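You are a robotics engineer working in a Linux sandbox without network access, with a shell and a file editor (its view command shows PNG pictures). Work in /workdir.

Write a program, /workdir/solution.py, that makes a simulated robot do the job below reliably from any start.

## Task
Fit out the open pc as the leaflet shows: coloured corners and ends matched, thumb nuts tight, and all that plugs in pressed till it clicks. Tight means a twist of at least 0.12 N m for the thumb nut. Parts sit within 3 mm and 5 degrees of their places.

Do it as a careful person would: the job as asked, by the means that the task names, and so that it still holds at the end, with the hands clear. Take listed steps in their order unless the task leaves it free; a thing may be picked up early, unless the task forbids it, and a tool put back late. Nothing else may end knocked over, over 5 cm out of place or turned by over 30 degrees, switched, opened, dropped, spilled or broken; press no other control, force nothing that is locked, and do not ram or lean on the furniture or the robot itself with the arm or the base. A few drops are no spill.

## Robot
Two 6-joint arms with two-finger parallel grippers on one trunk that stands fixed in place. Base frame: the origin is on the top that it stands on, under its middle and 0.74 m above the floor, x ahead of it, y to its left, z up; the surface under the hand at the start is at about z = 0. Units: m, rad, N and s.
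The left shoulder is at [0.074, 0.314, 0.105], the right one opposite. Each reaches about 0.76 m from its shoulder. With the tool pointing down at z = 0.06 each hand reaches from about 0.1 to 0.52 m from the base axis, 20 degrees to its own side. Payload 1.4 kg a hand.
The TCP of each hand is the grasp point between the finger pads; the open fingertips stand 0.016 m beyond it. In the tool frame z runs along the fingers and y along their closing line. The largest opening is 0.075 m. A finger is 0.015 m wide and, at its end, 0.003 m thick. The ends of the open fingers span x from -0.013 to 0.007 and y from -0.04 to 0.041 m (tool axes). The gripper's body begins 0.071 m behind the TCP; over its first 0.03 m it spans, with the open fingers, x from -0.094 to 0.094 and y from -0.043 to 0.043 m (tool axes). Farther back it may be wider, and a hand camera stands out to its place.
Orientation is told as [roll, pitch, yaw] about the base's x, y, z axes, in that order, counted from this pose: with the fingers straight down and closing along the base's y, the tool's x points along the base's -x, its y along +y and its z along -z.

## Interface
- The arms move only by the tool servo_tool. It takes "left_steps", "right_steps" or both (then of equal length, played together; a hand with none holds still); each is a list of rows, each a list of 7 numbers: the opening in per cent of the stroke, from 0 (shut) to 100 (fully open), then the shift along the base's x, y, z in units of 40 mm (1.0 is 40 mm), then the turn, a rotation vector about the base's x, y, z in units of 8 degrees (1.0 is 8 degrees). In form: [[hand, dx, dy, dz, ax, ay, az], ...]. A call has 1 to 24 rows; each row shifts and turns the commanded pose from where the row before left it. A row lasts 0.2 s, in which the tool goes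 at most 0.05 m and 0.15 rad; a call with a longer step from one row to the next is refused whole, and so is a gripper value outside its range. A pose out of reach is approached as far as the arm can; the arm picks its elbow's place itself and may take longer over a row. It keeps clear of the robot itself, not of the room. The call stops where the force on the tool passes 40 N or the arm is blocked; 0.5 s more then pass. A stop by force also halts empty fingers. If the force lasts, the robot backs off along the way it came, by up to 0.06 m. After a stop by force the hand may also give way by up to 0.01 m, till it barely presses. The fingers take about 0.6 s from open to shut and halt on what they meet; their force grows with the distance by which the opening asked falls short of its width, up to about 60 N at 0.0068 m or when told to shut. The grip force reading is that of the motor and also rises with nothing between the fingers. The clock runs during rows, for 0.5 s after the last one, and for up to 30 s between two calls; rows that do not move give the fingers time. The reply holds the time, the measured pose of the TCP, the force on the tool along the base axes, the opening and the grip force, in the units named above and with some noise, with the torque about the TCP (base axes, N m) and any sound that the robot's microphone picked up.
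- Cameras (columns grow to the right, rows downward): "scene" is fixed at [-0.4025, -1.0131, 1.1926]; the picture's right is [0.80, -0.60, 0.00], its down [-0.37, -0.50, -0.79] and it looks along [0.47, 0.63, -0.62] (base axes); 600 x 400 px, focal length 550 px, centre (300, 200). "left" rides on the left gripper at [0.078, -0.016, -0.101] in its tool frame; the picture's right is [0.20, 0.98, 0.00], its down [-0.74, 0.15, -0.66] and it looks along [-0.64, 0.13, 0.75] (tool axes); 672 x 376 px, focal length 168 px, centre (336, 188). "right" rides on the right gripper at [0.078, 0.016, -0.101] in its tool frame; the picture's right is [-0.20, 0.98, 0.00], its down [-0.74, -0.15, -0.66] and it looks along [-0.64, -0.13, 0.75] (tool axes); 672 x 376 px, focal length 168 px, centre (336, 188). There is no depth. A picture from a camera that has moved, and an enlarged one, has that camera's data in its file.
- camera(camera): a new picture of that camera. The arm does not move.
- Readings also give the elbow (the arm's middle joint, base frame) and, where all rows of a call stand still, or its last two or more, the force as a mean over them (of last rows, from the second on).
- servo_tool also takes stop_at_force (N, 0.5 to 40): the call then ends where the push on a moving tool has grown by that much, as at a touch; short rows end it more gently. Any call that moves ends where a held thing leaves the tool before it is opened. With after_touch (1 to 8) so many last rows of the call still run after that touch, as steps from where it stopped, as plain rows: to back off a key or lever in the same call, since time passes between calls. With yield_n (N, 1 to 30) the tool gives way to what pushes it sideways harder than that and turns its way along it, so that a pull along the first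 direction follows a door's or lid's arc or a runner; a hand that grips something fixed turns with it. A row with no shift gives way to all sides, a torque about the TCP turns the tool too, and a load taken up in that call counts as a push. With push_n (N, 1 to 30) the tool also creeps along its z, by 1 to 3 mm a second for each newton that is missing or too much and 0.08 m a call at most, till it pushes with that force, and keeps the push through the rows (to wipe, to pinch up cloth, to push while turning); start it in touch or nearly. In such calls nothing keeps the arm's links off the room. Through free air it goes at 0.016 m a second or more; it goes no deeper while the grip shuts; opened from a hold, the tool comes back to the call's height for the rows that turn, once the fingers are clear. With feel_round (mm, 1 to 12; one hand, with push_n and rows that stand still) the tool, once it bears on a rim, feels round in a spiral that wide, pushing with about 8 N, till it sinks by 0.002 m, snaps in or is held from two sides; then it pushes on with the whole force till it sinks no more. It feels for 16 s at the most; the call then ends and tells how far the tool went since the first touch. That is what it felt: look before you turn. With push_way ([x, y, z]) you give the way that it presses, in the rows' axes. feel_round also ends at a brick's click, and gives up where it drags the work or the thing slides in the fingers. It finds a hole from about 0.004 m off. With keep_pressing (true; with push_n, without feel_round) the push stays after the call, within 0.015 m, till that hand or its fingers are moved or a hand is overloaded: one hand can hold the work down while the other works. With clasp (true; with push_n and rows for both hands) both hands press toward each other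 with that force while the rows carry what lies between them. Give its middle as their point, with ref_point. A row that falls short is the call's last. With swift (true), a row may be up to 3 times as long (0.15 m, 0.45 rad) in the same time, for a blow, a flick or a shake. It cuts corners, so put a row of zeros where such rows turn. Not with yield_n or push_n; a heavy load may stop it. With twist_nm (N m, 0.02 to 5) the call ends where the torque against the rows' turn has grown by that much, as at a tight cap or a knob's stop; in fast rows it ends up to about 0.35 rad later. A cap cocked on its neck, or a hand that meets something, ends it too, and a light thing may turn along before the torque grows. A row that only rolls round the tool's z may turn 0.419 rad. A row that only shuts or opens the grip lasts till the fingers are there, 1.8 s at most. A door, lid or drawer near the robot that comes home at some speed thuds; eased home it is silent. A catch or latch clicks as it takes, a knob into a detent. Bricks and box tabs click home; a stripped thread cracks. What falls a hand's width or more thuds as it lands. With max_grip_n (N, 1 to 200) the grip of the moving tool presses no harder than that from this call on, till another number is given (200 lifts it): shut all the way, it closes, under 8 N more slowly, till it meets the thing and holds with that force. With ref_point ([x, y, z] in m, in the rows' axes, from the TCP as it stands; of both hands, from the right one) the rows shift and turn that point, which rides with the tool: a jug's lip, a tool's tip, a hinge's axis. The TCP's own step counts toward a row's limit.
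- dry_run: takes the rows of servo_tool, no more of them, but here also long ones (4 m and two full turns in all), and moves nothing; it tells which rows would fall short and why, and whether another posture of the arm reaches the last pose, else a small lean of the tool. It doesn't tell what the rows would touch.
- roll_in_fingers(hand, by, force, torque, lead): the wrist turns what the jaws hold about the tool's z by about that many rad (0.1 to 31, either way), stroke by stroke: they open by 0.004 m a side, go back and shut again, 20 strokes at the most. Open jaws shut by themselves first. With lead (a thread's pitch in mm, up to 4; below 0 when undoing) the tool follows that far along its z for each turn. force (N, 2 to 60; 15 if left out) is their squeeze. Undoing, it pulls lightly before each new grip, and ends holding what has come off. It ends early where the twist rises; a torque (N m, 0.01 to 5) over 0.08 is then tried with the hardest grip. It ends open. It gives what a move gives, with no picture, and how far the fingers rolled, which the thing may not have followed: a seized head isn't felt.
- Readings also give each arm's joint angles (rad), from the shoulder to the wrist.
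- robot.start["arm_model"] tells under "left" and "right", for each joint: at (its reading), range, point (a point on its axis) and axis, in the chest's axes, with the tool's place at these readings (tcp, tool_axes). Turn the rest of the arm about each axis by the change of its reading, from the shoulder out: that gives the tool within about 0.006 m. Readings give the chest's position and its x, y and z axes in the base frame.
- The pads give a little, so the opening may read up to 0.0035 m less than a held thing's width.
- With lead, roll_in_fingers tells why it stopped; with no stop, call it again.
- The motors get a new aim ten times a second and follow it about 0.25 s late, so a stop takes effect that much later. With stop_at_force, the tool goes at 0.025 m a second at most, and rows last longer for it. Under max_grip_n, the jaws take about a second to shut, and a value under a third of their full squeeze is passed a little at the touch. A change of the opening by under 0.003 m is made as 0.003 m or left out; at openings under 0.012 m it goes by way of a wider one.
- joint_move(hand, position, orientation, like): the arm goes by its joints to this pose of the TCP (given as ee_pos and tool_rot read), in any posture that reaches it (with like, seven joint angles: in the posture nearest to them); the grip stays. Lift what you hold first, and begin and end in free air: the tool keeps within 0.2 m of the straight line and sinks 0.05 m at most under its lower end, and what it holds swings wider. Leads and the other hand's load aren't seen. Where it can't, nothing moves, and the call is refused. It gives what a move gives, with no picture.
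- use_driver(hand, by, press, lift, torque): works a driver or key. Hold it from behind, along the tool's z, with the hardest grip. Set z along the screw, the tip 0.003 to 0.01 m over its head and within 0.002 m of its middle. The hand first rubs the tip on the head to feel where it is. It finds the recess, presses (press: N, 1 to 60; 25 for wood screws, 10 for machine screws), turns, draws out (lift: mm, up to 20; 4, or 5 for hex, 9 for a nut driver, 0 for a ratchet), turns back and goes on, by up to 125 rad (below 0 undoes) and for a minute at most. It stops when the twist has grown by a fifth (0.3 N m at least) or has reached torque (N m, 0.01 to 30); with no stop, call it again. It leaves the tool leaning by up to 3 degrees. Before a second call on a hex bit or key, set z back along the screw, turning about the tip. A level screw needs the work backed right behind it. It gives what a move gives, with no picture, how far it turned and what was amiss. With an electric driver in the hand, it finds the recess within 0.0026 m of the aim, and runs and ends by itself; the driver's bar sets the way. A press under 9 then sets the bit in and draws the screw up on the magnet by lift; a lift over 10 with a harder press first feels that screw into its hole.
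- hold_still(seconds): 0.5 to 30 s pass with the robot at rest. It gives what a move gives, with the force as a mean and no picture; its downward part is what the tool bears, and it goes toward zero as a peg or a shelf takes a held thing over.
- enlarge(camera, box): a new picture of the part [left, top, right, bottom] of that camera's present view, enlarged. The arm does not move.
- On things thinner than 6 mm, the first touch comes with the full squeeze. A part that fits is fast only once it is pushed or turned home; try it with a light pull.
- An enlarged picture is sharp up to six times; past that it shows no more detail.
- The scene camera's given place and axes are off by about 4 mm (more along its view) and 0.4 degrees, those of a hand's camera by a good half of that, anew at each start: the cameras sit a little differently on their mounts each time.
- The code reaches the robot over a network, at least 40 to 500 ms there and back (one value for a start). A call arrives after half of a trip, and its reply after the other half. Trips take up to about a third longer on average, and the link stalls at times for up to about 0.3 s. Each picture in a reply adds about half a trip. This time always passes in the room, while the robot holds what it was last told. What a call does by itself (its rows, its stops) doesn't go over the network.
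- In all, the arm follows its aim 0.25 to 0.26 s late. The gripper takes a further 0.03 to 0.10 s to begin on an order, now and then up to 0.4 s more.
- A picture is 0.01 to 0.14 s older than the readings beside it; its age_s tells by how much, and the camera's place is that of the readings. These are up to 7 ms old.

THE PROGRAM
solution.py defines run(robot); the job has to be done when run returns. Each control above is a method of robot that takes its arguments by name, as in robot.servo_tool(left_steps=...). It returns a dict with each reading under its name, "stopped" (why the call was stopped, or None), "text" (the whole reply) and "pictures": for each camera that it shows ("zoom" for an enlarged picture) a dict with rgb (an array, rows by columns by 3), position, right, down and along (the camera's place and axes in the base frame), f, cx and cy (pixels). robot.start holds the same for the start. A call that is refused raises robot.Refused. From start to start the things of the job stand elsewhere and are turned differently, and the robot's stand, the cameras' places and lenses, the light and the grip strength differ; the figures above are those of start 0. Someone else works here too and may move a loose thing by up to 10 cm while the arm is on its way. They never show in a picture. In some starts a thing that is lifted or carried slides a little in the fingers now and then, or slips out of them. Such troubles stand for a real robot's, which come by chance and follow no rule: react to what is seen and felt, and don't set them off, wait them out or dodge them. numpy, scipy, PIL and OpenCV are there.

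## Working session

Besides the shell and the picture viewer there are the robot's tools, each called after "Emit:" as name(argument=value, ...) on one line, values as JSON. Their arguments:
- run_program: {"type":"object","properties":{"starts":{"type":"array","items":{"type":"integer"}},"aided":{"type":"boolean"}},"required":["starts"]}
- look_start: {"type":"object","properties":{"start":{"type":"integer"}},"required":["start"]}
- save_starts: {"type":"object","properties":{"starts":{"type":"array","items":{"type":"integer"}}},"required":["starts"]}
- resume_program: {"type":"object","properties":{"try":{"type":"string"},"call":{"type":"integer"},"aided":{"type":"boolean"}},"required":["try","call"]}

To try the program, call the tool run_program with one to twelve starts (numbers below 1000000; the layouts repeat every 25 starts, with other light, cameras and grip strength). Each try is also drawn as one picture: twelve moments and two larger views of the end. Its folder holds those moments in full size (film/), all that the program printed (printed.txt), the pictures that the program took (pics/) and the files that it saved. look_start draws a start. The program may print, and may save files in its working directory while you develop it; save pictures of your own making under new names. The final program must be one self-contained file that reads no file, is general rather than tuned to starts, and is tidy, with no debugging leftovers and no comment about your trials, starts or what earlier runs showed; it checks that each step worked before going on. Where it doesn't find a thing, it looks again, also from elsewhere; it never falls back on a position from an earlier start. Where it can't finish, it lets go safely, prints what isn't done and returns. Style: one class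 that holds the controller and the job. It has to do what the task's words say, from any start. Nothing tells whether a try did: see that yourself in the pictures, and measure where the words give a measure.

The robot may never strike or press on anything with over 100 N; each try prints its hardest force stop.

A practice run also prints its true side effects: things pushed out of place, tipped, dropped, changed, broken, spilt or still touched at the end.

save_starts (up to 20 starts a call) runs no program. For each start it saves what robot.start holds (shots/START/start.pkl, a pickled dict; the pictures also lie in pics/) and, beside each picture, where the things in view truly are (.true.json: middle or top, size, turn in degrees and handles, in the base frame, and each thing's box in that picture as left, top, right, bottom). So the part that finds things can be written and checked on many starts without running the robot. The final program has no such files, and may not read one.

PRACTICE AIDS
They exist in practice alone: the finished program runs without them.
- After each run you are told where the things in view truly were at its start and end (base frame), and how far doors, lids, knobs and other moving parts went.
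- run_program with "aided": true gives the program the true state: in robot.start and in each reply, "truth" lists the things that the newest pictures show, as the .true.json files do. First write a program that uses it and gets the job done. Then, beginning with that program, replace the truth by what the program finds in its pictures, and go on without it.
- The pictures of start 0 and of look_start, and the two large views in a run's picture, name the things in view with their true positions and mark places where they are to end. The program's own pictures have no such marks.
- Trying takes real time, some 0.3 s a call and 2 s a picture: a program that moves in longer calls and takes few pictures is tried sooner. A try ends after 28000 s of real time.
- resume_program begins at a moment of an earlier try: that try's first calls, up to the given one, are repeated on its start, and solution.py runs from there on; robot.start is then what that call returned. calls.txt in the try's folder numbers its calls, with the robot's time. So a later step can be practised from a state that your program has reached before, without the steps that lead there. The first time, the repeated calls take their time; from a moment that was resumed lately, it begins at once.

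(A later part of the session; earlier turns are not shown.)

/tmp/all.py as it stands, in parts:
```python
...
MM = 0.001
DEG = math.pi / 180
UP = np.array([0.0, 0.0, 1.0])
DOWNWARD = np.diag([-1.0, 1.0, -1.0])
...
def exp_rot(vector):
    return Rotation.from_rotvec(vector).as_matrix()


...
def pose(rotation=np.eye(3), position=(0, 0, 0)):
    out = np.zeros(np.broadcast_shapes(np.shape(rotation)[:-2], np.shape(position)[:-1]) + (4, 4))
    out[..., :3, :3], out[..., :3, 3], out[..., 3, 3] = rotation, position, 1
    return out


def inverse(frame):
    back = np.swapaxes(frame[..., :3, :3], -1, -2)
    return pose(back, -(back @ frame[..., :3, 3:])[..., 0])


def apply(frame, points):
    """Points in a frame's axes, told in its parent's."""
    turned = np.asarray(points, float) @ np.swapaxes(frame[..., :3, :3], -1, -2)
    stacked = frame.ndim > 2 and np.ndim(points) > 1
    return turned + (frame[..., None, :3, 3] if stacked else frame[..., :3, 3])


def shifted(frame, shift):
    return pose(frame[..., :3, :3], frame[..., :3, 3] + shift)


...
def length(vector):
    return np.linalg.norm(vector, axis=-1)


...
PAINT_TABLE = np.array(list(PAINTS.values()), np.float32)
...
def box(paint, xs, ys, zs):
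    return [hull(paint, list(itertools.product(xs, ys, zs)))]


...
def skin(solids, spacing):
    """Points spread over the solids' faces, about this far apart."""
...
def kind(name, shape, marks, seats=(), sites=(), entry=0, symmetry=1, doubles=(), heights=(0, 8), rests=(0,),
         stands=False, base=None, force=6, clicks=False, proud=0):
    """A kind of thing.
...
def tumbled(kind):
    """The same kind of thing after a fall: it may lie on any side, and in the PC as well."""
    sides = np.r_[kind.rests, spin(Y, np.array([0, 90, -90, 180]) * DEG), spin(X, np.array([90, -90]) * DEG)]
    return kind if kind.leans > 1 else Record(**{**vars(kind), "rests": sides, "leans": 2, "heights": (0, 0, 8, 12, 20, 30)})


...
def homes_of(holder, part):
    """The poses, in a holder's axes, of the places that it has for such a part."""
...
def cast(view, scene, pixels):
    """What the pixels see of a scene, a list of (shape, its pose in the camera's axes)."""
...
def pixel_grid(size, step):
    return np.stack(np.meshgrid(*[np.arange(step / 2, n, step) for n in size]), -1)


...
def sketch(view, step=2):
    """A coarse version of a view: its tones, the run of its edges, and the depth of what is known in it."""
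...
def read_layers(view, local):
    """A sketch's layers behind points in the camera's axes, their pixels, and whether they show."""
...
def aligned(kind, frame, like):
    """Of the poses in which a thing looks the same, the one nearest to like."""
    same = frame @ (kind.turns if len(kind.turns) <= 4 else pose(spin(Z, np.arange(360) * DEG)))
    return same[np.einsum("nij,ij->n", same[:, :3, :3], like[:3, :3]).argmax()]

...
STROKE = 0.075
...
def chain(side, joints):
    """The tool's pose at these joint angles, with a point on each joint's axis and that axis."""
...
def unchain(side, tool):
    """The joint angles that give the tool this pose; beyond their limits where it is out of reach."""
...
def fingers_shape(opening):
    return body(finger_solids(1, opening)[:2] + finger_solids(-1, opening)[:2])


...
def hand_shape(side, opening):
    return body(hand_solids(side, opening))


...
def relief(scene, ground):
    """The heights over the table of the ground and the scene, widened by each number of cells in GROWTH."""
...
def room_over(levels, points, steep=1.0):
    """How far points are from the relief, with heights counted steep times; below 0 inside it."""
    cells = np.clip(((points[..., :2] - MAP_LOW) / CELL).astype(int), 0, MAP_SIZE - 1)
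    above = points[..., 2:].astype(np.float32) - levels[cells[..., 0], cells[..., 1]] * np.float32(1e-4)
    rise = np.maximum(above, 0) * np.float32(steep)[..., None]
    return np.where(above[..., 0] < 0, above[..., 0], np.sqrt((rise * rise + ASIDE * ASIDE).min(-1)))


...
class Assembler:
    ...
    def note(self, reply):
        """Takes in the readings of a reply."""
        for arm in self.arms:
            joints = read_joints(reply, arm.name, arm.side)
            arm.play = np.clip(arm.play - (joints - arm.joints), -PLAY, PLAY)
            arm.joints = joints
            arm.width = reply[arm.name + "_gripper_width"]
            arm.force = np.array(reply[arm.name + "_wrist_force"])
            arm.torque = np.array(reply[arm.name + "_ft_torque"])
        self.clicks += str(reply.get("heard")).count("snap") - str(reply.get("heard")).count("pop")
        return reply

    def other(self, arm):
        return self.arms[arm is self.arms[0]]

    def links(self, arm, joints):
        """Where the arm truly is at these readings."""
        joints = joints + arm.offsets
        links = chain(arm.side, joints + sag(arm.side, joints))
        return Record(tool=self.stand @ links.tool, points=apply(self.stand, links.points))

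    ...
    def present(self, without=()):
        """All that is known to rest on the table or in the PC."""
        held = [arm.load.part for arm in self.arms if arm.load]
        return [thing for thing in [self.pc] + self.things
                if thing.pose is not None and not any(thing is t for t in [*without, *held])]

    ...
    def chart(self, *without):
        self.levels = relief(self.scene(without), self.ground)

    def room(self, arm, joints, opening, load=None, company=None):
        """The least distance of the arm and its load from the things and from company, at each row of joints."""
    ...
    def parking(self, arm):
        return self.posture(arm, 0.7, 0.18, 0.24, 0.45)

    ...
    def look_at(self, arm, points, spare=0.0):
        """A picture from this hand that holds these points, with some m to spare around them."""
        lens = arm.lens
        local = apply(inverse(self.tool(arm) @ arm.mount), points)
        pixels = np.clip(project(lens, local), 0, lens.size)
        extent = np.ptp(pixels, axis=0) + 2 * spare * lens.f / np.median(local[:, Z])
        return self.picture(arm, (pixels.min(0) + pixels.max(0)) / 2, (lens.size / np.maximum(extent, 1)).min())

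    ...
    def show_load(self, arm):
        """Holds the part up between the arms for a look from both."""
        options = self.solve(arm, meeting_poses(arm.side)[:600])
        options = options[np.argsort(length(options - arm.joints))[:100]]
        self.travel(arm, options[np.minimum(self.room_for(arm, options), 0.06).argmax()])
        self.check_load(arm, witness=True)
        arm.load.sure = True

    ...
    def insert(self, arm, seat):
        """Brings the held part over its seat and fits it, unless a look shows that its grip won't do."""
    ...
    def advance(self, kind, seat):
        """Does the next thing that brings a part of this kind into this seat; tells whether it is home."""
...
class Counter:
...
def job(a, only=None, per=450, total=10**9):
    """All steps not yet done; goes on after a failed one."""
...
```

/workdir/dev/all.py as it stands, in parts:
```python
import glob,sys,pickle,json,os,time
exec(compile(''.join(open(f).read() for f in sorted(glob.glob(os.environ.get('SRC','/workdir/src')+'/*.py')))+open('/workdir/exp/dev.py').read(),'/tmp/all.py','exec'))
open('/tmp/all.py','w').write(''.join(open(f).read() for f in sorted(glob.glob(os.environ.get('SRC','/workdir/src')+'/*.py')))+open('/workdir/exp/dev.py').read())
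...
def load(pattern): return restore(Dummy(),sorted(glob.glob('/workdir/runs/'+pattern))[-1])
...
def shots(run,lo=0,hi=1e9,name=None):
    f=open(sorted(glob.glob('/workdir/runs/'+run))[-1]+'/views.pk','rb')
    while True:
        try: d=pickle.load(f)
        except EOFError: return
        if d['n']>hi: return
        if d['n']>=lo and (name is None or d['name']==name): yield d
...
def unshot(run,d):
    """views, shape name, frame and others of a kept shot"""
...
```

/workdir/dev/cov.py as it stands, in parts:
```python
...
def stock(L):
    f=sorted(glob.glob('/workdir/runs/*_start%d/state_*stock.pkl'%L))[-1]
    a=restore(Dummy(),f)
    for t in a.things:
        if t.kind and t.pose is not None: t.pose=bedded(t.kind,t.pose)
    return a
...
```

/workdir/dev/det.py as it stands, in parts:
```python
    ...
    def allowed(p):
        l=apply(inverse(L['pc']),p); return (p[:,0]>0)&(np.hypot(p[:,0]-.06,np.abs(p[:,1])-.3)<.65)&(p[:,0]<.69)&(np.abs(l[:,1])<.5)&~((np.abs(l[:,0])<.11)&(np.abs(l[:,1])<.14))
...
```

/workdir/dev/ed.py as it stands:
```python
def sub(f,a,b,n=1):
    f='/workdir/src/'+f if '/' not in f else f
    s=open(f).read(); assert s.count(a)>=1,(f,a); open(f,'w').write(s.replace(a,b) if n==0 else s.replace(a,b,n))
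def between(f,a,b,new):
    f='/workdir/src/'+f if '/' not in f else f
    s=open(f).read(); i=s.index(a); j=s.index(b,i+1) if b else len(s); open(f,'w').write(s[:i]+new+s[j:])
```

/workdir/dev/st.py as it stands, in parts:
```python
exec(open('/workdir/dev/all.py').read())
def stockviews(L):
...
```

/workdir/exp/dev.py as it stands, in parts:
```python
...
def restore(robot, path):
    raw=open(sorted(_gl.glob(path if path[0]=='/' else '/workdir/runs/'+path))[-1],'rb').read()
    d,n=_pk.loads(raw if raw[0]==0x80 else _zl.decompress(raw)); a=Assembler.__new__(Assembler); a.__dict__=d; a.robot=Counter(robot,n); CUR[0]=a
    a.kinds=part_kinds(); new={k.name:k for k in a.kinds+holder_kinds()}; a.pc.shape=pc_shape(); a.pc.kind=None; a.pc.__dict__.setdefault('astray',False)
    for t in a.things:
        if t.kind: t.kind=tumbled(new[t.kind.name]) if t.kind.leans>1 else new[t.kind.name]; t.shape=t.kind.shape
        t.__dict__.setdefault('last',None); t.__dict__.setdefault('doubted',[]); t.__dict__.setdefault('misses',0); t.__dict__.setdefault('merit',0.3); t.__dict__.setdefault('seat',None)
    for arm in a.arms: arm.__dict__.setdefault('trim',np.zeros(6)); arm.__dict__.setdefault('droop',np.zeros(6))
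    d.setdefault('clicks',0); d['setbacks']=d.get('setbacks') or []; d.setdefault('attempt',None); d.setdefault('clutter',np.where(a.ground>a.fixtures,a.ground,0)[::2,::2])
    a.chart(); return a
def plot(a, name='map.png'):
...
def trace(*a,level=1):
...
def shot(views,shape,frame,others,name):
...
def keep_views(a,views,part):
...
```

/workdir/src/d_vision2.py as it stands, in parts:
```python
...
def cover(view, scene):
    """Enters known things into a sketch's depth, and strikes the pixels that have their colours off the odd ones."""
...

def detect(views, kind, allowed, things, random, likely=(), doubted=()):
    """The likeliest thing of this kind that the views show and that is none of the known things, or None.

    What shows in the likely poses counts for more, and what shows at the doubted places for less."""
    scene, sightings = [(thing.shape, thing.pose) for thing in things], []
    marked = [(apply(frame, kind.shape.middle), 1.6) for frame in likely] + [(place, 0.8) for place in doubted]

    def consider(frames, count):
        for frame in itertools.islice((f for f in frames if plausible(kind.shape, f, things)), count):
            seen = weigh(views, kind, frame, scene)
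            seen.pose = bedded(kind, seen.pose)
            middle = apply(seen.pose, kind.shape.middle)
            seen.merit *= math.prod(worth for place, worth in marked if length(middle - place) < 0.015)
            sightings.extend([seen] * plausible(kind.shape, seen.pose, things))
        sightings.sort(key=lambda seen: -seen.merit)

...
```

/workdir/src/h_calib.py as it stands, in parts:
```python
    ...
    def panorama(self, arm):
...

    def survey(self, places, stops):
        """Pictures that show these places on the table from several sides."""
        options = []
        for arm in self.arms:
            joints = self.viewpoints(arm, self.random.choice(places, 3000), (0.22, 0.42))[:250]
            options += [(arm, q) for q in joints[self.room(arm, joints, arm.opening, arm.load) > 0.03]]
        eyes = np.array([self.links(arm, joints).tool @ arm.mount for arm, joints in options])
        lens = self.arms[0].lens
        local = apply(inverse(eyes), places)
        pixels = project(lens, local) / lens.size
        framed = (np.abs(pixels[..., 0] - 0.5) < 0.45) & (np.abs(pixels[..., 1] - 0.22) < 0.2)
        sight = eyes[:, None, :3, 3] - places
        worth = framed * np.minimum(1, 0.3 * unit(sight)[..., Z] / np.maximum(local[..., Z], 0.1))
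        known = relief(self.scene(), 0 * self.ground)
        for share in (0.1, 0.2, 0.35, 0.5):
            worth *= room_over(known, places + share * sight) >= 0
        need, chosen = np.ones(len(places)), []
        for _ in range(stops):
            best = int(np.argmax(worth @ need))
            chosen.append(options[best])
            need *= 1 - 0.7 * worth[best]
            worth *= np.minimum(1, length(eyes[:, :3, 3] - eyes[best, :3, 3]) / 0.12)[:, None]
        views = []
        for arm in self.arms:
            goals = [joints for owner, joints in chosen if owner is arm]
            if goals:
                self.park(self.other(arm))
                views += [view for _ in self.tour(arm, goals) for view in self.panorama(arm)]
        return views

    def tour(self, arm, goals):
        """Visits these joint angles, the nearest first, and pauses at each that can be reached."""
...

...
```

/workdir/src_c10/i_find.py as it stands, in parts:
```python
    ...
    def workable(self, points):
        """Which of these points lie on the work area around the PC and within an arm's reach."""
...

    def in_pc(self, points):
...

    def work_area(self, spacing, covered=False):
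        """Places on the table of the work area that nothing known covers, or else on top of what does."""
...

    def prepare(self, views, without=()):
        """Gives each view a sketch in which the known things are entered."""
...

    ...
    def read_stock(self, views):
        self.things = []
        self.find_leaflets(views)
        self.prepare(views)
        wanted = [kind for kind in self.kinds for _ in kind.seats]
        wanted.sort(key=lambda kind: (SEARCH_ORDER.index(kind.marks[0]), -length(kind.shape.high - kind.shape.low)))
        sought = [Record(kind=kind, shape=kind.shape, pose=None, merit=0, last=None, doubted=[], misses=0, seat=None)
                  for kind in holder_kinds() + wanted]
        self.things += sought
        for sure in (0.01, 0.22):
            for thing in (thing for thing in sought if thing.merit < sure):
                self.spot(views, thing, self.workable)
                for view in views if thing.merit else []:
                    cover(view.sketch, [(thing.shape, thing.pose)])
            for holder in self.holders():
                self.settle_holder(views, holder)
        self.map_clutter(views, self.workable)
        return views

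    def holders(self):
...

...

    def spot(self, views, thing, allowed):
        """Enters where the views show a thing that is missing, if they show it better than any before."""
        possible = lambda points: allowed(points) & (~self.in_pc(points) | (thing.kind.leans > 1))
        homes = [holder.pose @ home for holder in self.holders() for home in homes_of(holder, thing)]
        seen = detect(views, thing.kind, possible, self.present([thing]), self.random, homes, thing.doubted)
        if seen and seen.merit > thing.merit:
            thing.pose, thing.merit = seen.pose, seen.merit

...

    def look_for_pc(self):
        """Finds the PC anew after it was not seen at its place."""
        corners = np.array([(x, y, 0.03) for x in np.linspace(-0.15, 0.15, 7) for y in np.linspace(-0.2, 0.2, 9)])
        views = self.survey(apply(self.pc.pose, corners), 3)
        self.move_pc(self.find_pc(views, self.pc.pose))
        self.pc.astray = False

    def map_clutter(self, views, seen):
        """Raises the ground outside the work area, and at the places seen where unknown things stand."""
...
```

```bash
cd /workdir; cat > /tmp/e4.py <<'EOF'
exec(open('/workdir/dev/ed.py').read())
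between('d_vision2.py','def detect(','    def consider(','''def detect(views, kind, allowed, things, random, likely=(), marked=()):
    """The likeliest thing of this kind that the views show and that is none of the known things, or None.

    The likely poses are tried in any case; marked lists places, each with a factor for what shows there."""
    scene, sightings = [(thing.shape, thing.pose) for thing in things], []

''')
sub('h_calib.py','''    def survey(self, places, stops):
        """Pictures that show these places on the table from several sides."""
''','''    def survey(self, places, stops, close=False):
        """Pictures that show these places from several sides; close ones show little else."""
''')
sub('h_calib.py','''            options += [(arm, q) for q in joints[self.room(arm, joints, arm.opening, arm.load) > 0.03]]
''','''            parked = Record(**{**vars(self.other(arm)), "joints": self.parking(self.other(arm))})
            options += [(arm, q) for q in joints[self.room(arm, joints, arm.opening, arm.load, parked) > 0.03]]
        if not options:
            return []
''')
sub('h_calib.py','''                views += [view for _ in self.tour(arm, goals) for view in self.panorama(arm)]
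''','''                for _ in self.tour(arm, goals):
                    views += [self.look_at(arm, places, 0.03)] if close else self.panorama(arm)
''')
sub('i_find.py','''                self.spot(views, thing, self.workable)
''','''                seen = self.spot(views, thing, self.workable)
                if seen and seen.merit > thing.merit:
                    thing.pose, thing.merit = seen.pose, seen.merit
''')
between('i_find.py','    def spot(self','    def look_for_pc','''    def spot(self, views, thing, allowed, refuted=()):
        """The likeliest sighting of a missing thing in these views, away from the refuted places, or None."""
        fresh = lambda points: length(points[:, None] - np.array([9 * UP, *refuted])).min(1) > 0.02
        possible = lambda points: allowed(points) & fresh(points) & (~self.in_pc(points) | (thing.kind.leans > 1))
        homes = [holder.pose @ home for holder in self.holders() for home in homes_of(holder, thing)]
        homes = [home for home in homes if fresh(apply(home, [thing.shape.middle]))]
        marked = [(apply(home, thing.shape.middle), 1.6) for home in homes] + [(place, 0.8) for place in thing.doubted]
        return detect(views, thing.kind, possible, self.present([thing]), self.random, homes, marked)

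    def look_closer(self, part, frame):
        """Looks from close by and from several sides at what may be a missing part; gives the sighting or None."""
        points = apply(frame, part.shape.skin[::len(part.shape.skin) // 12 + 1])
        views = self.prepare(self.survey(points, 3, close=True))
        near = lambda places: length(places - points.mean(0)) < 0.03
        seen = detect(views, part.kind, near, self.present(), self.random, [frame]) if views else None
        shot(views, part.shape, seen.pose if seen else frame, self.scene(), 'closer')  #dbg
        return seen

    def look_for(self, part):
        """Looks for a part that is missing: near its last place, then at what is unknown, and then all over."""
        around = lambda radius: lambda points: self.workable(points) & (length((points - part.last)[..., :2]) < radius)
        unknown = relief([], self.ground - self.fixtures)
        cluttered = lambda points: self.workable(points) & (room_over(unknown, points * [1, 1, 0] + 3 * MM * UP) < 0)
        stages = [(around(0.12), 4), (around(0.25), 6)] * (part.last is not None) + [(cluttered, 6), (self.workable, 12)]
        views, refuted, best = [], [], Record(pose=None, merit=0.12)
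        for thing in self.present() if part.last is not None else []:
            if thing.kind and len(thing.kind.seats) and thing.seat is None and thing.merit < 0.22:
                thing.pose = None if around(0.05)(apply(thing.pose, thing.shape.middle)) else thing.pose
        self.chart()
        for where, stops in stages:
            places = self.work_area(0.015 if where is cluttered else 0.03, part.kind.leans > 1)
            if best.merit > 0.2 or not where(places).any():
                continue
            views += self.prepare(self.survey(places[where(places)], stops))
            keep_views(self, views, part)  #dbg
            for _ in range(2 * bool(views)):
                seen = self.spot(views, part, self.workable if where is cluttered else where, refuted)
                trace('look_for', part.kind.name, stops, *([seen.pose[:3, 3] / MM, 'up', seen.pose[Z, :3], 'merit %.2f' % seen.merit] if seen else ['nothing']))  #dbg
                if seen is None:
                    break
                if seen.merit < 0.35:
                    refuted.append(apply(seen.pose, part.shape.middle))
                    seen = self.look_closer(part, seen.pose) or best
                    trace('  closer', *([seen.pose[:3, 3] / MM, 'up', seen.pose[Z, :3], 'merit %.2f' % seen.merit] if seen is not best else ['nothing']))  #dbg
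                best = max(best, seen, key=lambda sighting: sighting.merit)
                if best.merit > 0.2:
                    break
        part.pose, part.merit = best.pose, best.merit
        if part.pose is None:
            part.kind = tumbled(part.kind)
            return
        for view in views:
            cover(view.sketch, [(part.shape, part.pose)])
        middle = apply(part.pose, part.shape.middle)
        self.map_clutter(views, lambda points: self.workable(points) & (length((points - middle)[..., :2]) < 0.12))

''')
sub('/workdir/exp/dev.py',"    d.setdefault('clicks',0)","    for arm in a.arms:\n        if arm.load: arm.load.__dict__.setdefault('refused',False); arm.load.__dict__.setdefault('found',0)\n    d.setdefault('clicks',0)")
EOF
python3 /tmp/e4.py; ./mk.sh exp/full.py; cat src/j_plan.py
```

```text
    # ------------------------------------------------------------ choosing grips

    def rate(self, arm, tools, widths, openings, rise):
        """What it costs to have the hand at each of these poses, to work its fingers there and to lift it from there."""
        joints = self.solve(arm, tools)
        ease = np.minimum(self.reach(arm, joints), self.reach(arm, self.solve(arm, shifted(tools, rise * UP))))
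        chosen = np.nonzero((ease > 0.03) & (tools[:, Z, Z] < -0.5) & (np.abs(tools[:, Z, Y]) < 0.8))[0]
        other, hand = self.other(arm), hand_skin(arm.side)
        parked = Record(**{**vars(other), "joints": self.parking(other), "load": None})
        costs, ends = np.full(len(tools), np.inf), hand.points[:, Z] > 0
        for batch in np.array_split(chosen, len(chosen) // 100 + 1) if len(chosen) else []:
            across = np.linspace(widths[batch] + 4 * MM, openings[batch], 4, endpoint=False)[..., None, None]
            tips = apply(tools[batch], hand.points[ends] + hand.opens[ends] * across)
            room = np.minimum(self.room(arm, joints[batch], openings[batch], None, parked),
                              room_over(self.levels, tips, 2.5).min((0, 2)) + 0.5 * MM)
            costs[batch] = np.where(room > 0.5 * MM, 4 * MM / (np.abs(room) + MM) + 0.04 / ease[batch], np.inf)
        return costs + self.distrust(arm, joints)

    def distrust(self, arm, joints):
        """What it costs to come near postures in which something went wrong; it also makes the plans vary."""
        near = [3 * np.exp(-(length(joints - tried) / 0.4) ** 2) for who, tried in filter(None, self.setbacks) if who is arm]
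        return sum(near) + 0.5 * len(self.setbacks) * self.random.random(len(joints))

    def rate_picks(self, arm, kind, frames, grips):
        """What it costs to pick a part up or set it down, for each of its poses and each grip."""
        tools = frames[:, None] @ grips.pose
        lever = length((apply(tools, PAD) - apply(frames, kind.shape.middle)[:, None])[..., :2])
        costs = self.rate(arm, tools.reshape(-1, 4, 4), *np.tile([grips.width, grips.opening], len(frames)), 0.5 * HOVER)
        return costs.reshape(lever.shape) + grips.cost + (lever / 0.06) ** 2 + 2 * (1 + tools[..., Z, Z])

    def rate_seats(self, arm, kind, frames, grips):
        """What it costs to press a part home, for each of its poses there and each grip."""
        tools = (frames[:, None] @ grips.pose).reshape(-1, 4, 4)
        costs = self.rate(arm, tools, *np.tile([grips.width, grips.opening], len(frames)), kind.entry + 0.012)
        lead = deflection(arm.side, self.solve(arm, tools), -kind.force * UP)
        costs += 15 * np.maximum((lead / MOST_LEAD).max(1) - 0.85, 0) + (2 + kind.force / 6) * (1 + tools[:, Z, Z])
        lever = length(apply(grips.pose, PAD)[:, :2]) / (0.012 + 0.25 * kind.shape.high[:2].max())
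        return costs.reshape(len(frames), -1) + grips.cost + lever ** 2 * (0.25 + kind.force / 48)

    def raised(self, frame, grips):
        """The grips for a part that lies in this pose, raised where the fingertips would meet what is under it."""
        tips = apply(frame @ grips.pose, fingertips(grips.opening))
        rise = np.clip(1.2 * MM - room_over(self.levels, tips - 0.01 * UP).min(1) - 0.01, 0, 3 * MM)
        grips = grips.copy()
        grips.pose = grips.approach = shifted(grips.pose, rise[:, None] * frame[Z, :3])
        grips.cost += rise / (2 * MM)
        return grips

    def picks(self, arm, part, askew):
        """A part's grips with what it costs to pick it up in each.

        If need be the fingers close askew and wider, and so turn the part into the grip."""
        grips = self.raised(part.pose, part.kind.grips)
        grips.cost = self.rate_picks(arm, part.kind, part.pose[None], grips)[0]
        upper = np.nonzero((part.pose @ grips.pose)[:, Z, Z] < -0.3)[0]
        if askew and len(upper):
            index = self.random.choice(upper, 12000)
            steps = self.random.uniform(-1, 1, (len(index), 6)) * [25 * DEG, 4 * DEG, 30 * DEG, 3 * MM, 2 * MM, 0]
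            steps *= self.random.random((len(index), 1)) ** 0.5
            trials = part.kind.grips[index]
            trials.pose = nudged(trials.pose @ pose(position=PAD), steps) @ pose(position=-PAD)
            trials.cost += 2 + (length(steps[:, :3]) / (14 * DEG)) ** 2
            near = np.nonzero(self.reach(arm, self.solve(arm, part.pose @ trials.pose)) > 0.03)[0][:2500]
            index, trials = index[near], self.raised(part.pose, trials[near])
            points = apply(inverse(trials.pose), part.kind.skin)
            for _ in range(5):
                tight = room_to_hand(points, trials.opening[:, None]).min(1, initial=1) < 2 * MM
                trials.opening = np.minimum(trials.opening + 4 * MM * tight, STROKE)
            index, trials = index[~tight], self.raised(part.pose, trials[~tight])
            costs = self.rate_picks(arm, part.kind, part.pose[None], trials)[0]
            for k in cheapest(costs):
                if costs[k] < grips.cost[index[k]]:
                    grips[index[k]] = (*grips[index[k]].item()[:2], costs[k], trials.pose[k], trials.opening[k])
        return grips

    def seat_poses(self, kind, seat):
        return self.pc.pose @ pose(position=seat) @ kind.turns

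    def plan(self, part, seat, askew=False):
        """The cheapest way to bring a part to its seat: its cost, the first arm and grip, and what follows."""
        kind, count = part.kind, len(part.kind.turns)
        self.chart(part)
        seats = self.seat_poses(kind, seat)
        best, holds, ends = Record(cost=np.inf), {}, {}
        for arm in self.arms:
            ends[arm.name] = np.tile(self.rate_seats(arm, kind, seats, kind.grips[:len(kind.grips) // count]).min(0), count)
            if arm.load:
                grips = grip_of(arm.load)
                costs = self.rate_seats(arm, kind, seats, grips).min(0)
            elif self.other(arm).load:
                continue
            else:
                grips = self.picks(arm, part, askew)
                costs = grips.cost + ends[arm.name]
            if costs.min() < best.cost:
                best = Record(cost=costs.min(), arm=arm, grip=grips[costs.argmin()], then=functools.partial(self.insert, arm, seat))
            holds[arm.name] = grips[varied(grips, grips.cost, 24)]
        for planner in (self.plan_relay, self.plan_handovers):
            best = planner(kind, holds, ends, best)
        trace('plan', kind.name, 'holds', [len(h) for h in holds.values()], 'ends', np.array([e.min() for e in ends.values()]), 'cost %.1f' % best.cost, *([best.arm.name, best.then.func.__name__] if best.cost < 99 else []))  #dbg
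        if best.cost > 15 and not askew and not any(arm.load for arm in self.arms):
            return self.plan(part, seat, True)
        return best

    def easier_places(self, part):
        """Shifts by which a part can slide over the table, and what it then costs to pick it up."""
        shape = part.shape
        ways = (self.pc.pose[:3, :3] @ spin(Z, np.arange(0, 360, 2.5) * DEG))[..., X]
        shifts = ways[:, None] * np.r_[0:0.06:0.005, 0.06:0.28:0.01][:, None]
        core = apply(part.pose, np.clip(shape.skin, *np.sort([shape.low + 5 * MM, shape.high - 5 * MM], 0)))
        solid = cv2.morphologyEx(self.ground, cv2.MORPH_OPEN, np.ones((7, 7)))
        room = room_over(relief(self.scene([part]), solid), core + shifts[..., None, :], 9)
        free = np.minimum.accumulate((room < 0).sum(-1) <= (room[0, 0] < 0).sum(), 1) & (length(shifts) > 0.015)
        shifts, costs = shifts[free], 10 * length(shifts[free]) + 2 - 80 * np.clip(room[free], 0, 0.025).mean(-1)
        kept = thin_out(pose(position=shifts), costs, np.zeros((1, 3)), 30, 0.025)
        flat = bedded(part.kind, part.pose, 45 * DEG)
        frames, grips = shifted(flat, shifts[kept]), self.raised(flat, part.kind.grips)
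        picks = [self.rate_picks(arm, part.kind, frames, grips) for arm in self.arms] if len(kept) else np.zeros((2, 0, 4))
        remote = lambda frames: np.min([length(frames[..., :3, 3] - shoulder(side)) for side in (1, -1)], 0)
        nearer = np.where(remote(frames) < remote(part.pose) - 0.02, 40 * remote(frames), np.inf) if remote(part.pose) > 0.55 else np.inf
        picks = np.sort(np.hstack(picks))[:, :4]
        return shifts[kept], costs[kept] + np.minimum(np.minimum(picks, picks[:, :1] + 4).mean(1), nearer)

    def plan_shove(self, part):
        """The cheapest way to slide a part, under the shut fingertips or before them, to where it is easy to pick up."""
        self.chart(part)
        middle, points = apply(part.pose, part.shape.middle), apply(part.pose, part.shape.skin)
        foot = middle * [1, 1, 0]
        top = foot - room_over(relief([(part.shape, part.pose)], 0 * self.ground), foot) * UP
        shifts, onward = self.easier_places(part)
        onward += 2 * REGRIP
        turns = axes_from(self.random.normal([0, 0, -1], [0.8, 0.8, 0], (20000, 3)), self.random.normal(size=(20000, 3)))
        turns = turns[(turns[:, Z] @ (hand_skin(1).points[::5] - TIP * UP).T).min(1) > -0.008]
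        best = Record(cost=np.inf)
        for k, arm in itertools.product(cheapest(onward)[:12], self.arms):
            way = unit(shifts[k])
            behind = ((middle - points) @ way)[np.abs(np.cross(way, points - middle)[:, Z]) < 0.012].max(initial=0)
            rolls = part.kind.round and abs(way @ part.pose[:3, Z]) < 0.95
            rear = foot + (points[:, Z].min() + 5 * MM) * UP - (behind + 0.011) * way
            for tip, shift in [(rear, shifts[k] + 6 * MM * way), (top, shifts[k])][:(2 - rolls) * (onward[k] + 2 < best.cost)]:
                tools = pose(turns, tip - TIP * turns[..., Z])
                tools = tools[self.reach(arm, self.solve(arm, tools)) > 0.03][:800]
                tools = tools[(tip is top) | (room_to_hand(apply(inverse(tools), points), 0).min(1) > 3 * MM)]
                costs = 2 * (1 + tools[:, Z, Z]) + onward[k] + (tip is top)
                costs += 9 * (FORCE_MODE[0] == (tip is rear))  #dbg
                for share in (0, 1, 0.33, 0.67):
                    left = np.isfinite(costs)
                    if left.any():
                        costs[left] += self.rate(arm, shifted(tools[left], share * shift), *np.zeros((2, left.sum())), 0.01) / 4
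                if costs.min(initial=np.inf) < best.cost:
                    best = Record(cost=costs.min(), arm=arm, tool=tools[costs.argmin()], shift=shift)
        trace('shove', part.kind.name, 'cost %.1f' % best.cost, *([best.arm.name, 'tip', apply(best.tool, TIP * UP) / MM, 'tilt %.0f' % (math.acos(-best.tool[Z, Z]) / DEG), best.shift / MM] if best.cost < 99 else []))  #dbg
        return best

    def free_spots(self, radius, count, least=5 * MM):
        """Places where the table is bare within this radius, the handiest for both arms first."""
        places = np.array([(x, y, 0) for x in np.arange(0.1, 0.5, 0.015) for y in np.arange(-0.5, 0.5, 0.015)])
        disc = np.array([spin(Z, angle)[:, X] * r for angle in np.arange(0, 6.28, 0.3) for r in np.arange(0, radius, 0.006)])
        room = room_over(self.levels, places[:, None] + disc + 2 * MM * UP, 20).min(1)
        awkward = np.max([length(places - shoulder(side)) for side in (1, -1)], 0) - 4 * room + (room < 5 * MM)
        spots = []
        for place in places[np.argsort(awkward)][room[np.argsort(awkward)] > least]:
            if len(spots) < count and all(length(place - spot) > 0.04 for spot in spots):
                spots.append(place)
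        return np.reshape(spots, (-1, 3))

    def plan_relay(self, kind, holds, ends, best):
        """The best plan, or a cheaper one in which the part is set down on the table and taken up anew."""
        if not kind.stands or best.cost < 2 + REGRIP:
            return best
        places = self.free_spots(length(kind.shape.high[:2]) + 0.006, 6)
        spots = pose(spin(Z, np.arange(12) * 30 * DEG), places[:, None]).reshape(-1, 4, 4)
        onward = np.full(len(spots), np.inf)
        for arm in self.arms if len(spots) else []:
            chosen = varied(kind.grips, ends[arm.name][:len(kind.grips) // len(kind.turns)], 8)
            if len(chosen):
                costs = self.rate_picks(arm, kind, spots, self.raised(spots[0], kind.grips[chosen])) + ends[arm.name][chosen]
                onward = np.minimum(onward, costs.min(1))
        for arm in self.arms if len(spots) else []:
            grips = holds.get(arm.name, [])[:12]
            if len(grips):
                costs = self.rate_picks(arm, kind, spots, grips) + onward[:, None] + REGRIP
                spot, k = np.unravel_index(costs.argmin(), costs.shape)
                if costs.min() < best.cost:
                    best = Record(cost=costs.min(), arm=arm, grip=grips[k], then=functools.partial(self.set_down, arm, spots[spot]))
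        return best

    def plan_handovers(self, kind, holds, ends, best):
        """The best plan, or a cheaper one in which the hands pass the part to each other once or more."""
        least = min(grips.cost.min(initial=np.inf) for grips in holds.values())
        awkward = kind.grips.cost + (length(apply(kind.grips.pose, PAD) - kind.shape.middle) / 0.06) ** 2
        for passes in range(3):
            onward = {}
            for giver in self.arms:
                ahead = ends[self.other(giver).name]
                chosen = varied(kind.grips, np.where(least + REGRIP + ahead < best.cost, ahead, np.inf), 60)
                grips, own = kind.grips[chosen], holds.get(giver.name, kind.grips[:0])
                costs = own.cost[:, None] + passing_costs(own, grips) + ahead[chosen]
                for i, j in zip(*np.unravel_index(cheapest(costs.ravel())[:12], costs.shape)) if costs.size else []:
                    joints = self.meeting(giver, own[i], grips[j]) if costs[i, j] < best.cost else None
                    if joints is not None:
                        best = Record(cost=costs[i, j], arm=giver, grip=own[i],
                                      then=functools.partial(self.hand_over, giver, joints, grips[j]))
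                onward[giver.name] = grips, ahead[chosen]
            if passes == 2 or best.cost < least + (passes + 2) * REGRIP + 2:
                break
            between = self.random.permutation(len(kind.grips))[:300]
            ends = {name: np.full(len(kind.grips), np.inf) for name in ends}
            for name, (grips, ahead) in onward.items():
                costs = passing_costs(kind.grips[between], grips[:24]) + ahead[:24]
                ends[name][between] = awkward[between] + costs.min(1, initial=np.inf)
        return best

    def meeting(self, giver, held, grip):
        """The giver's joint angles at which the other hand can come to this grip, or None."""
        taker = self.other(giver)
        tools = meeting_poses(giver.side)
        theirs = tools @ inverse(held.pose) @ grip.pose
        joints = [self.solve(arm, np.stack([own, own @ BACK], 1)) for arm, own in ((giver, tools), (taker, theirs))]
        ease = np.minimum(self.reach(giver, joints[0]), self.reach(taker, joints[1])).min(1)
        doubts = self.distrust(giver, joints[0][:, 0]) + self.distrust(taker, joints[1][:, 1])
        for k in np.argsort(0.6 * tools[:, Z, 3] - np.minimum(ease, 0.3) + 0.05 * doubts)[:10]:
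            if ease[k] > 0.08 and all(
                    self.room(arm, own[k], width).min() > 0.025 and self.room(arm, own[k], width, None, Record(
                        **{**vars(self.other(arm)), "joints": others[k, 0], "load": None, "width": across})).min() > 2 * MM
                    for arm, own, others, width, across in ((giver, *joints, held.width, grip.width),
                                                            (taker, *joints[::-1], grip.width, held.width))):
                return joints[0][k, 0]
        return None
```

```bash
cd /workdir; grep -n -A16 "^def read_pose\|^def read_joints\|^def camera_pose" src/e_arm.py | cut -d- -f2- | head -60
```

```text
77:def read_pose(reply, hand):
    rotation = Rotation.from_euler("xyz", reply[hand + "_tool_rot"]).as_matrix() @ DOWNWARD
    return pose(rotation, reply[hand + "_ee_pos"])


82:def read_joints(reply, hand, side):
    """The joint angles, with the last digits that the tool's place adds to them."""
    joints = np.delete(reply[hand + "_joint angles"], 2)
    links = chain(side, joints)
    levers = np.cross(links.axes, links.tool[:3, 3] - links.points)
    miss = reply[hand + "_ee_pos"] - links.tool[:3, 3]
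    return joints + levers @ np.linalg.solve(levers.T @ levers + 0.01 * np.eye(3), miss)


91:def camera_pose(picture):
    return pose(axes_from(picture["along"], picture["down"]), picture["position"])


def finger_solids(side, opening):
    """A finger in the tool's axes, from sections of z, far edge, inner face and outer face."""
    sections = [(16, -5.7, 0, 2.4), (-14, -31.8, 0.9, 8.5), (-50, -63.7, 3.2, 23.7), (-62, -94, 3.5, 27),
                (-71, -94, 3.5, 27)]
    rings = [[(x, side * (opening / MM / 2 + y), z) for x in (6.3, far) for y in faces]
             for z, far, *faces in sections]
    return [hull("finger", a + b) for a, b in zip(rings, rings[1:])]


@functools.lru_cache(64)
def fingers_shape(opening):
    return body(finger_solids(1, opening)[:2] + finger_solids(-1, opening)[:2])
```

```bash
cd /workdir; cat > dev/mock.py <<'EOF'
# flow test without the simulator: ideal arms, pictures drawn from the models
exec(open('/workdir/dev/all.py').read())
import copy
class Mock:
    class Refused(Exception): pass
    def __init__(s,a):
        s.a=a; s.cmd={x.name:chain(x.side,x.joints).tool for x in a.arms}; s.w={x.name:x.width for x in a.arms}; s.held={x.name:None for x in a.arms}
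        s.world=[Record(shape=t.shape,pose=t.pose.copy(),kind=t.kind,inn=False) for t in [a.pc]+a.things if t.pose is not None]; s.turn=0; s.start=s.reply()
    def tool(s,x): return s.a.links(x,unchain(x.side,s.cmd[x.name])).tool
    def reply(s,**k):
        r=dict(stopped=None,time_s=0,**k)
        for x in s.a.arms:
            T=s.cmd[x.name]; n=x.name
            r.update({n+'_ee_pos':T[:3,3],n+'_tool_rot':Rotation.from_matrix(T[:3,:3]@DOWNWARD).as_euler('xyz'),n+'_joint angles':np.insert(unchain(x.side,T),2,0),n+'_gripper_width':s.w[n],n+'_wrist_force':[0,0,0],n+'_ft_torque':[0,0,0]})
        return r
    def seat(s,t):
        P=s.world[0].pose
        for q in t.kind.seats:
            if length(apply(P,q)-t.pose[:3,3])<.006+t.kind.proud: return aligned(t.kind,P@pose(position=q),t.pose)
    def servo_tool(s,twist_nm=None,**k):
        (key,rows),=k.items(); n=key[:-6]; x=s.a.arms[n=='right']; out={}
        assert 1<=len(rows)<=24
        for r in rows:
            if length(np.array(r[1:4]))*.04>.05 or length(np.array(r[4:]))*8*DEG>.15: raise s.Refused('long row')
        for r in rows:
            T=s.cmd[n]; s.cmd[n]=pose(exp_rot(np.array(r[4:])*8*DEG)@T[:3,:3],T[:3,3]+np.array(r[1:4])*.04); T=s.tool(x); o=r[0]/100*STROKE
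            if o>0: s.w[n]=o; s.held[n]=None
            elif not s.held[n]:
                s.w[n]=0
                for t in s.world[1:]:
                    if t.kind and len(t.kind.seats):
                        p=apply(inverse(T)@t.pose,skin(t.shape.solids,.002)); p=p[(np.abs(p[:,0])<.007)&(np.abs(p[:,2]-.006)<.01)&(np.abs(p[:,1])<.04)]
                        if len(p): s.w[n]=np.ptp(p[:,1])-.001; s.held[n]=(t,inverse(T)@t.pose)
            if s.held[n] and not twist_nm:
                t,F=s.held[n]; t.pose=T@F; q=s.seat(t)
                if q is not None and t.pose[2,3]<q[2,3]+t.kind.proud:
                    d=q[2,3]+t.kind.proud-t.pose[2,3]; t.pose=shifted(t.pose,d*UP); s.held[n]=(t,inverse(T)@t.pose) if 0 else s.held[n]
                    if t.kind.clicks and not t.inn: t.inn=True; out['heard']='snap'
        r=s.reply(**out)
        if twist_nm:
            t=s.held[n][0]; q=s.seat(t); t.pose[2,3]=max(q[2,3],t.pose[2,3]-.001)
            if t.pose[2,3]<=q[2,3]: r['stopped']='the torque grew'
        return r
    def joint_move(s,hand,position,orientation,like): s.cmd[hand]=pose(Rotation.from_euler('xyz',orientation).as_matrix()@DOWNWARD,position); return s.reply()
    def hold_still(s,seconds): return s.reply()
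    def enlarge(s,camera,box):
        x=s.a.arms[camera=='right']; L=x.lens; z=L.size[0]/(box[2]-box[0]); T=s.tool(x); E=T@x.mount; o=s.a.other(x)
        v=Record(f=L.f*z,centre=(L.centre-box[:2])*z,size=L.size); px=pixel_grid(L.size,1).reshape(-1,2)
        scene=[(t.shape,t.pose) for t in s.world]+[(fingers_shape(round(s.w[x.name],4)),T),(hand_shape(o.side,round(s.w[o.name],4)),s.tool(o))]
        h=cast(v,[(sh,inverse(E)@f) for sh,f in scene],px); P=PAINT_TABLE[np.where(h.thing<0,1,np.where(h.paint==0,2,h.paint))]
        b=P[:,0]+.25*(h.normal@E[:3,:3].T)@[.5,.3,.8]; g=b-(P[:,1]+P[:,2])/3
        rgb=np.clip((np.exp(np.c_[g+P[:,1],g,g+P[:,2]])*1.08-.08)*x.white,0,255).reshape(L.size[1],L.size[0],3).astype(np.uint8)
        C=s.cmd[x.name]@x.given_mount
        return dict(pictures=dict(zoom=dict(rgb=rgb,f=v.f,cx=v.centre[0],cy=v.centre[1],position=C[:3,3],along=C[:3,2],down=C[:3,1])))
def mocked(pattern):
    a=load(pattern); m=Mock(a); a.robot=Counter(m); a.note(m.start)
    for x in a.arms: x.aim=m.cmd[x.name]
    os.makedirs('/tmp/mock',exist_ok=True); os.chdir('/tmp/mock'); return a,m
EOF
cat > /tmp/t3.py <<'EOF'
exec(open('/workdir/dev/mock.py').read())
LEVEL=1
a,m=mocked('042_start21/state_*stock.pkl')
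if sys.argv[1]=='a':
    t=next(t for t in m.world if t.kind and t.kind.name=='small heat sink'); t.pose=shifted(t.pose,[.0,.06,0])
    print(job(a,[4,7],300,600))
else:
    for t in a.things:
        if t.kind and t.kind.name=='thumb nut': t.last=t.pose[:3,3]; t.pose=None; t.kind=tumbled(t.kind); break
    a.look_for(t); print(a.look_closer(t,t.pose))
    k=a.kinds[3]
    while not any(x.load for x in a.arms): a.advance(k,k.seats[0])
    x=next(x for x in a.arms if x.load); x.load.refused=True; x.load.part.kind=tumbled(k); a.show_load(x)
    x.load.refused=False; a.show_load(x)
EOF
(timeout 550 python3 /tmp/t3.py a > /tmp/o1 2>&1 & timeout 550 python3 /tmp/t3.py b > /tmp/o2 2>&1; wait); cut -c1-170 /tmp/o1 | tail -50; echo; cut -c1-170 /tmp/o2 | tail -24
```

```text
[116] plan small heat sink holds [0, 2] ends [2.3 0.7] cost 12.9 right hand_over
[122] inspect small heat sink found 0.34 merit 0.18 [  6.1   6.6 -96.7 -11.2  -1.4  -3.2] at [ 528.7 -327.9   23.3] rivals 0.30 0.21 0.73 0.29 0.91 1.00
Trying again: the small heat sink is not where it was.
[142] look_for small heat sink 4 [ 529.3 -326.6   16.5] up [ 0.1 -1.   0. ] merit 0.14
[149]   closer [ 517.8 -311.1   15. ] up [-1.  0.  0.] merit 0.36
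[149] plan small heat sink holds [0, 2] ends [2.3 0.6] cost 16.3 right hand_over
[149] plan small heat sink holds [0, 7] ends [2.5 0.9] cost 15.5 right hand_over
[154] inspect small heat sink found 0.00 merit 0.00 [0. 0. 0. 0. 0. 0.] at [ 517.8 -311.1   15. ] rivals 0.00 0.00 0.00 0.00 0.00 0.00
Trying again: the small heat sink is not where it was.
[172] look_for small heat sink 4 nothing
[191] look_for small heat sink 6 [ 524.3 -328.9   16.7] up [1.  0.1 0.1] merit 0.10
[198]   closer [ 528.3 -325.    16.3] up [1.  0.1 0.1] merit 0.31
[198] plan small heat sink holds [0, 0] ends [2.3 0.8] cost inf
[198] plan small heat sink holds [0, 4] ends [2.5 0.9] cost 15.8 right hand_over
[203] inspect small heat sink found 0.41 merit 0.18 [ -0.6  -0.4   2.  -11.6   0.3  -2.5] at [ 530.1 -325.3    4.6] rivals 0.51 0.71 0.52 0.98 0.41 0.81
[209] closed width 14.8 for 30.0
Trying again: the small heat sink was missed by the fingers.
[216] plan small heat sink holds [0, 1] ends [2.9 1. ] cost 26.6 right hand_over
[216] plan small heat sink holds [0, 4] ends [2.3 1.3] cost 18.8 right hand_over
[221] inspect small heat sink found 0.32 merit 0.00 [-0.7 -2.   4.1 -6.6 -7.4  0.9] at [ 523.2 -327.2    8.9] rivals 0.00 0.00 0.00 0.00 0.00 0.00
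Trying again: the small heat sink is not where it was.
[240] look_for small heat sink 4 [ 525.  -329.1   16.2] up [ 1.  0. -0.] merit 0.10
[246]   closer [ 526.5 -327.8   15.1] up [1. 0. 0.] merit 0.34
[246] plan small heat sink holds [0, 1] ends [2.6 1.3] cost 17.7 right hand_over
[246] plan small heat sink holds [0, 3] ends [2.3 0.9] cost 16.8 right hand_over
[251] inspect small heat sink found 0.00 merit 0.00 [0. 0. 0. 0. 0. 0.] at [ 526.5 -327.8   15.1] rivals 0.00 0.00 0.00 0.00 0.00 0.00
Trying again: the small heat sink is not where it was.
[270] look_for small heat sink 4 nothing
[288] look_for small heat sink 6 nothing
FAILED small heat sink Budget('calls')
== 7.0 network card
[306] plan network card holds [2, 0] ends [0.3 2.2] cost 11.3 left hand_over
[310] inspect network card found 0.76 merit 0.59 [ 0.1 -0.2  0.4  0.1  0.3  0.7] at [503.8 288.3  13. ] rivals 0.00 0.48 0.05
[318] load network card views 1 found 0.83 width 51.8 [-0.  -0.2  0.2  0.4 -1.4 -0. ]
[318] plan network card holds [1] ends [0.3 2.2] cost 11.1 left hand_over
[326] load network card views 2 found 0.72 width 51.8 [-0.1 -0.2  0.   0.1 -0.1 -0.2]
[329] offer found 0.66 [-0.1 -0.   0.   0.   1.1  0.1]
[332] offer found 0.65 [-0.  -0.  -0.1 -0.6 -0.8 -0.1]
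[341] load network card views 1 found 0.69 width 45.1 [ 0.  -0.   0.  -0.1 -0.   0.1]
[341] plan network card holds [1] ends [0.3 2.2] cost 5.5 right hand_over
[347] load network card views 2 found 0.82 width 45.1 [ 0.  0.  0.  0.  0. -0.]
[351] offer found 0.55 [-0.   0.  -0.  -0.3 -1.3 -0.2]
[354] offer found 0.52 [ 0.   0.1 -0.  -0.2  0.1  0.1]
[362] load network card views 1 found 0.48 width 9.0 [-0.1  0.  -0.   0.   0.   0.2]
[362] plan network card holds [1] ends [0.3 2.2] cost 0.8 left insert
[368] load network card views 2 found 0.63 width 9.0 [ 0.  -0.  -0.1 -0.   0.1  0.2]
[371] load network card views 2 found 0.63 width 9.0 [ 0. -0. -0.  0. -0. -0.]
[376] touch [-0.  -0.   0.   0.   0.  -2.5] F [0 0 0] click
audit pct 50 90 99 [0. 0. 0. 0. 0. 0.]
RESULT 4.0:CAP 7.0:73 calls 385 time 0 cpu 161

[13] look_for thumb nut 4 [ 317.7 -418.    13.4] up [-1.   0.   0.1] merit 0.64
None
[20] plan red cooler fan holds [0, 24] ends [3.1 3.9] cost 4.5 right insert
[24] inspect red cooler fan found 0.51 merit 0.38 [ 0.  -0.  -0.1 -0.  -0.8  0.1] at [ 389.7 -415.4    0.2] rivals 
[32] load red cooler fan views 1 found 0.54 width 55.0 [ 0.1 -0.  -0.  -0.2  0.5  0. ]
[36] load red cooler fan views 2 found 0.59 width 55.0 [ 0.   0.  -0.   0.1  0.1 -0.1]
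[36] shown red cooler fan refused found 0.61 choice 8 0.96 0.26 0.20 0.29 0.24 0.29 0.16 0.98 1.00
[41] load red cooler fan views 2 found 0.55 width 55.0 [-0.2 -0.  -0.  -0.1 -0.   0.1]
[41] shown red cooler fan  found 0.55 choice 0 1.00 0.28 0.22 0.28 0.23 0.29 0.15 0.88 0.87
```

```bash
cd /tmp/mock; python3 -c "
import cv2,glob,numpy as np
f=sorted(glob.glob('v0122*')+glob.glob('v0149*')+glob.glob('v0154*')+glob.glob('v0203*'))[:6]; print(f)
im=[cv2.imread(x) for x in f]
while len(im)<6: im.append(0*im[0])
cv2.imwrite('/tmp/b.png',cv2.resize(np.vstack([np.hstack(im[:3]),np.hstack(im[3:])]),None,fx=.6,fy=.6))"
```

```text
['v0122_inspect0.jpg', 'v0149_closer0.jpg', 'v0149_closer1.jpg', 'v0149_closer2.jpg', 'v0154_inspect0.jpg', 'v0203_inspect0.jpg']
```

View /tmp/b.png

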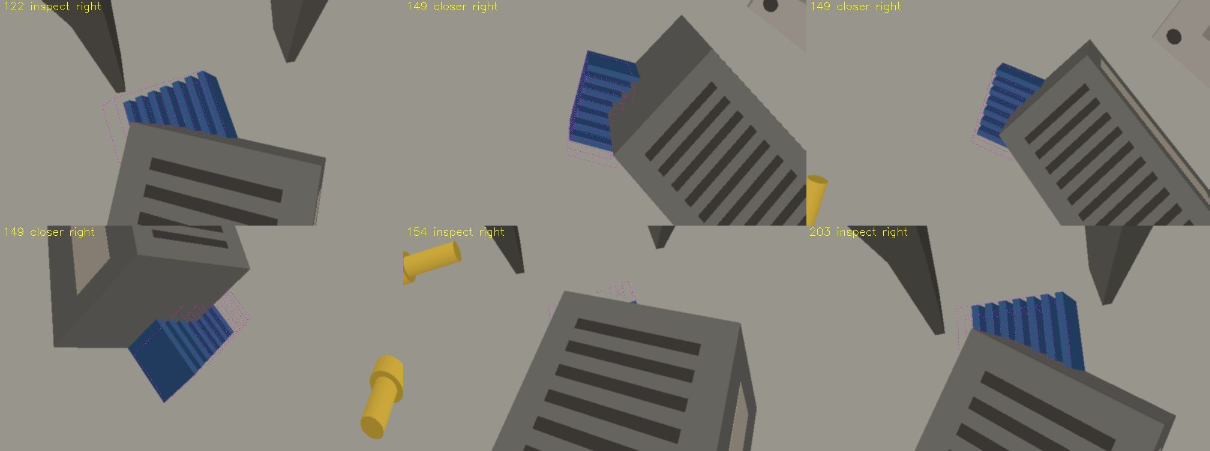

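```bash
cd /workdir; cat > /tmp/t4.py <<'EOF'
exec(open('/workdir/dev/all.py').read())
LEVEL=0
out=[]
for r in sys.argv[1:]:
    run='042_start'+r
    for d in shots(run,name='inspect'):
        V,others=unshot(run,d); a=CUR[0]; v=V[0]; S=next(k.shape for k in a.kinds if k.name==d['shape'])
        k=sketch(v,4); cover(k,v.own+others)
        sh=read_layers(k,apply(inverse(v.pose)@d['frame'],S.skin))[2].mean()
        out.append((sh,r,d['n'],d['shape']))
print(np.percentile([o[0] for o in out],[5,10,25,50])*100,len(out)); print(' '.join('%s/%d/%s:%.2f'%(r,n,s[:4],sh) for sh,r,n,s in sorted(out) if sh<.7))
EOF
(python3 /tmp/t4.py 20 21 22 23 24 27 > /tmp/o1 2>&1 & python3 /tmp/t4.py 30 32 35 36 43 44 > /tmp/o2 2>&1; wait); cat /tmp/o1 /tmp/o2
```

```text
[ 71.   81.2  93.2 100. ] 178
23/1752/netw:0.47 23/1929/grap:0.48 27/2208/grap:0.54 23/1636/memo:0.55 23/1746/netw:0.61 24/226/thum:0.64 27/1721/memo:0.67 27/2078/grap:0.68
[ 79.3  87.2  97.7 100. ] 167
35/1129/netw:0.15 32/1050/memo:0.55 30/1540/thum:0.57 30/648/thum:0.62 30/2154/grap:0.70
```

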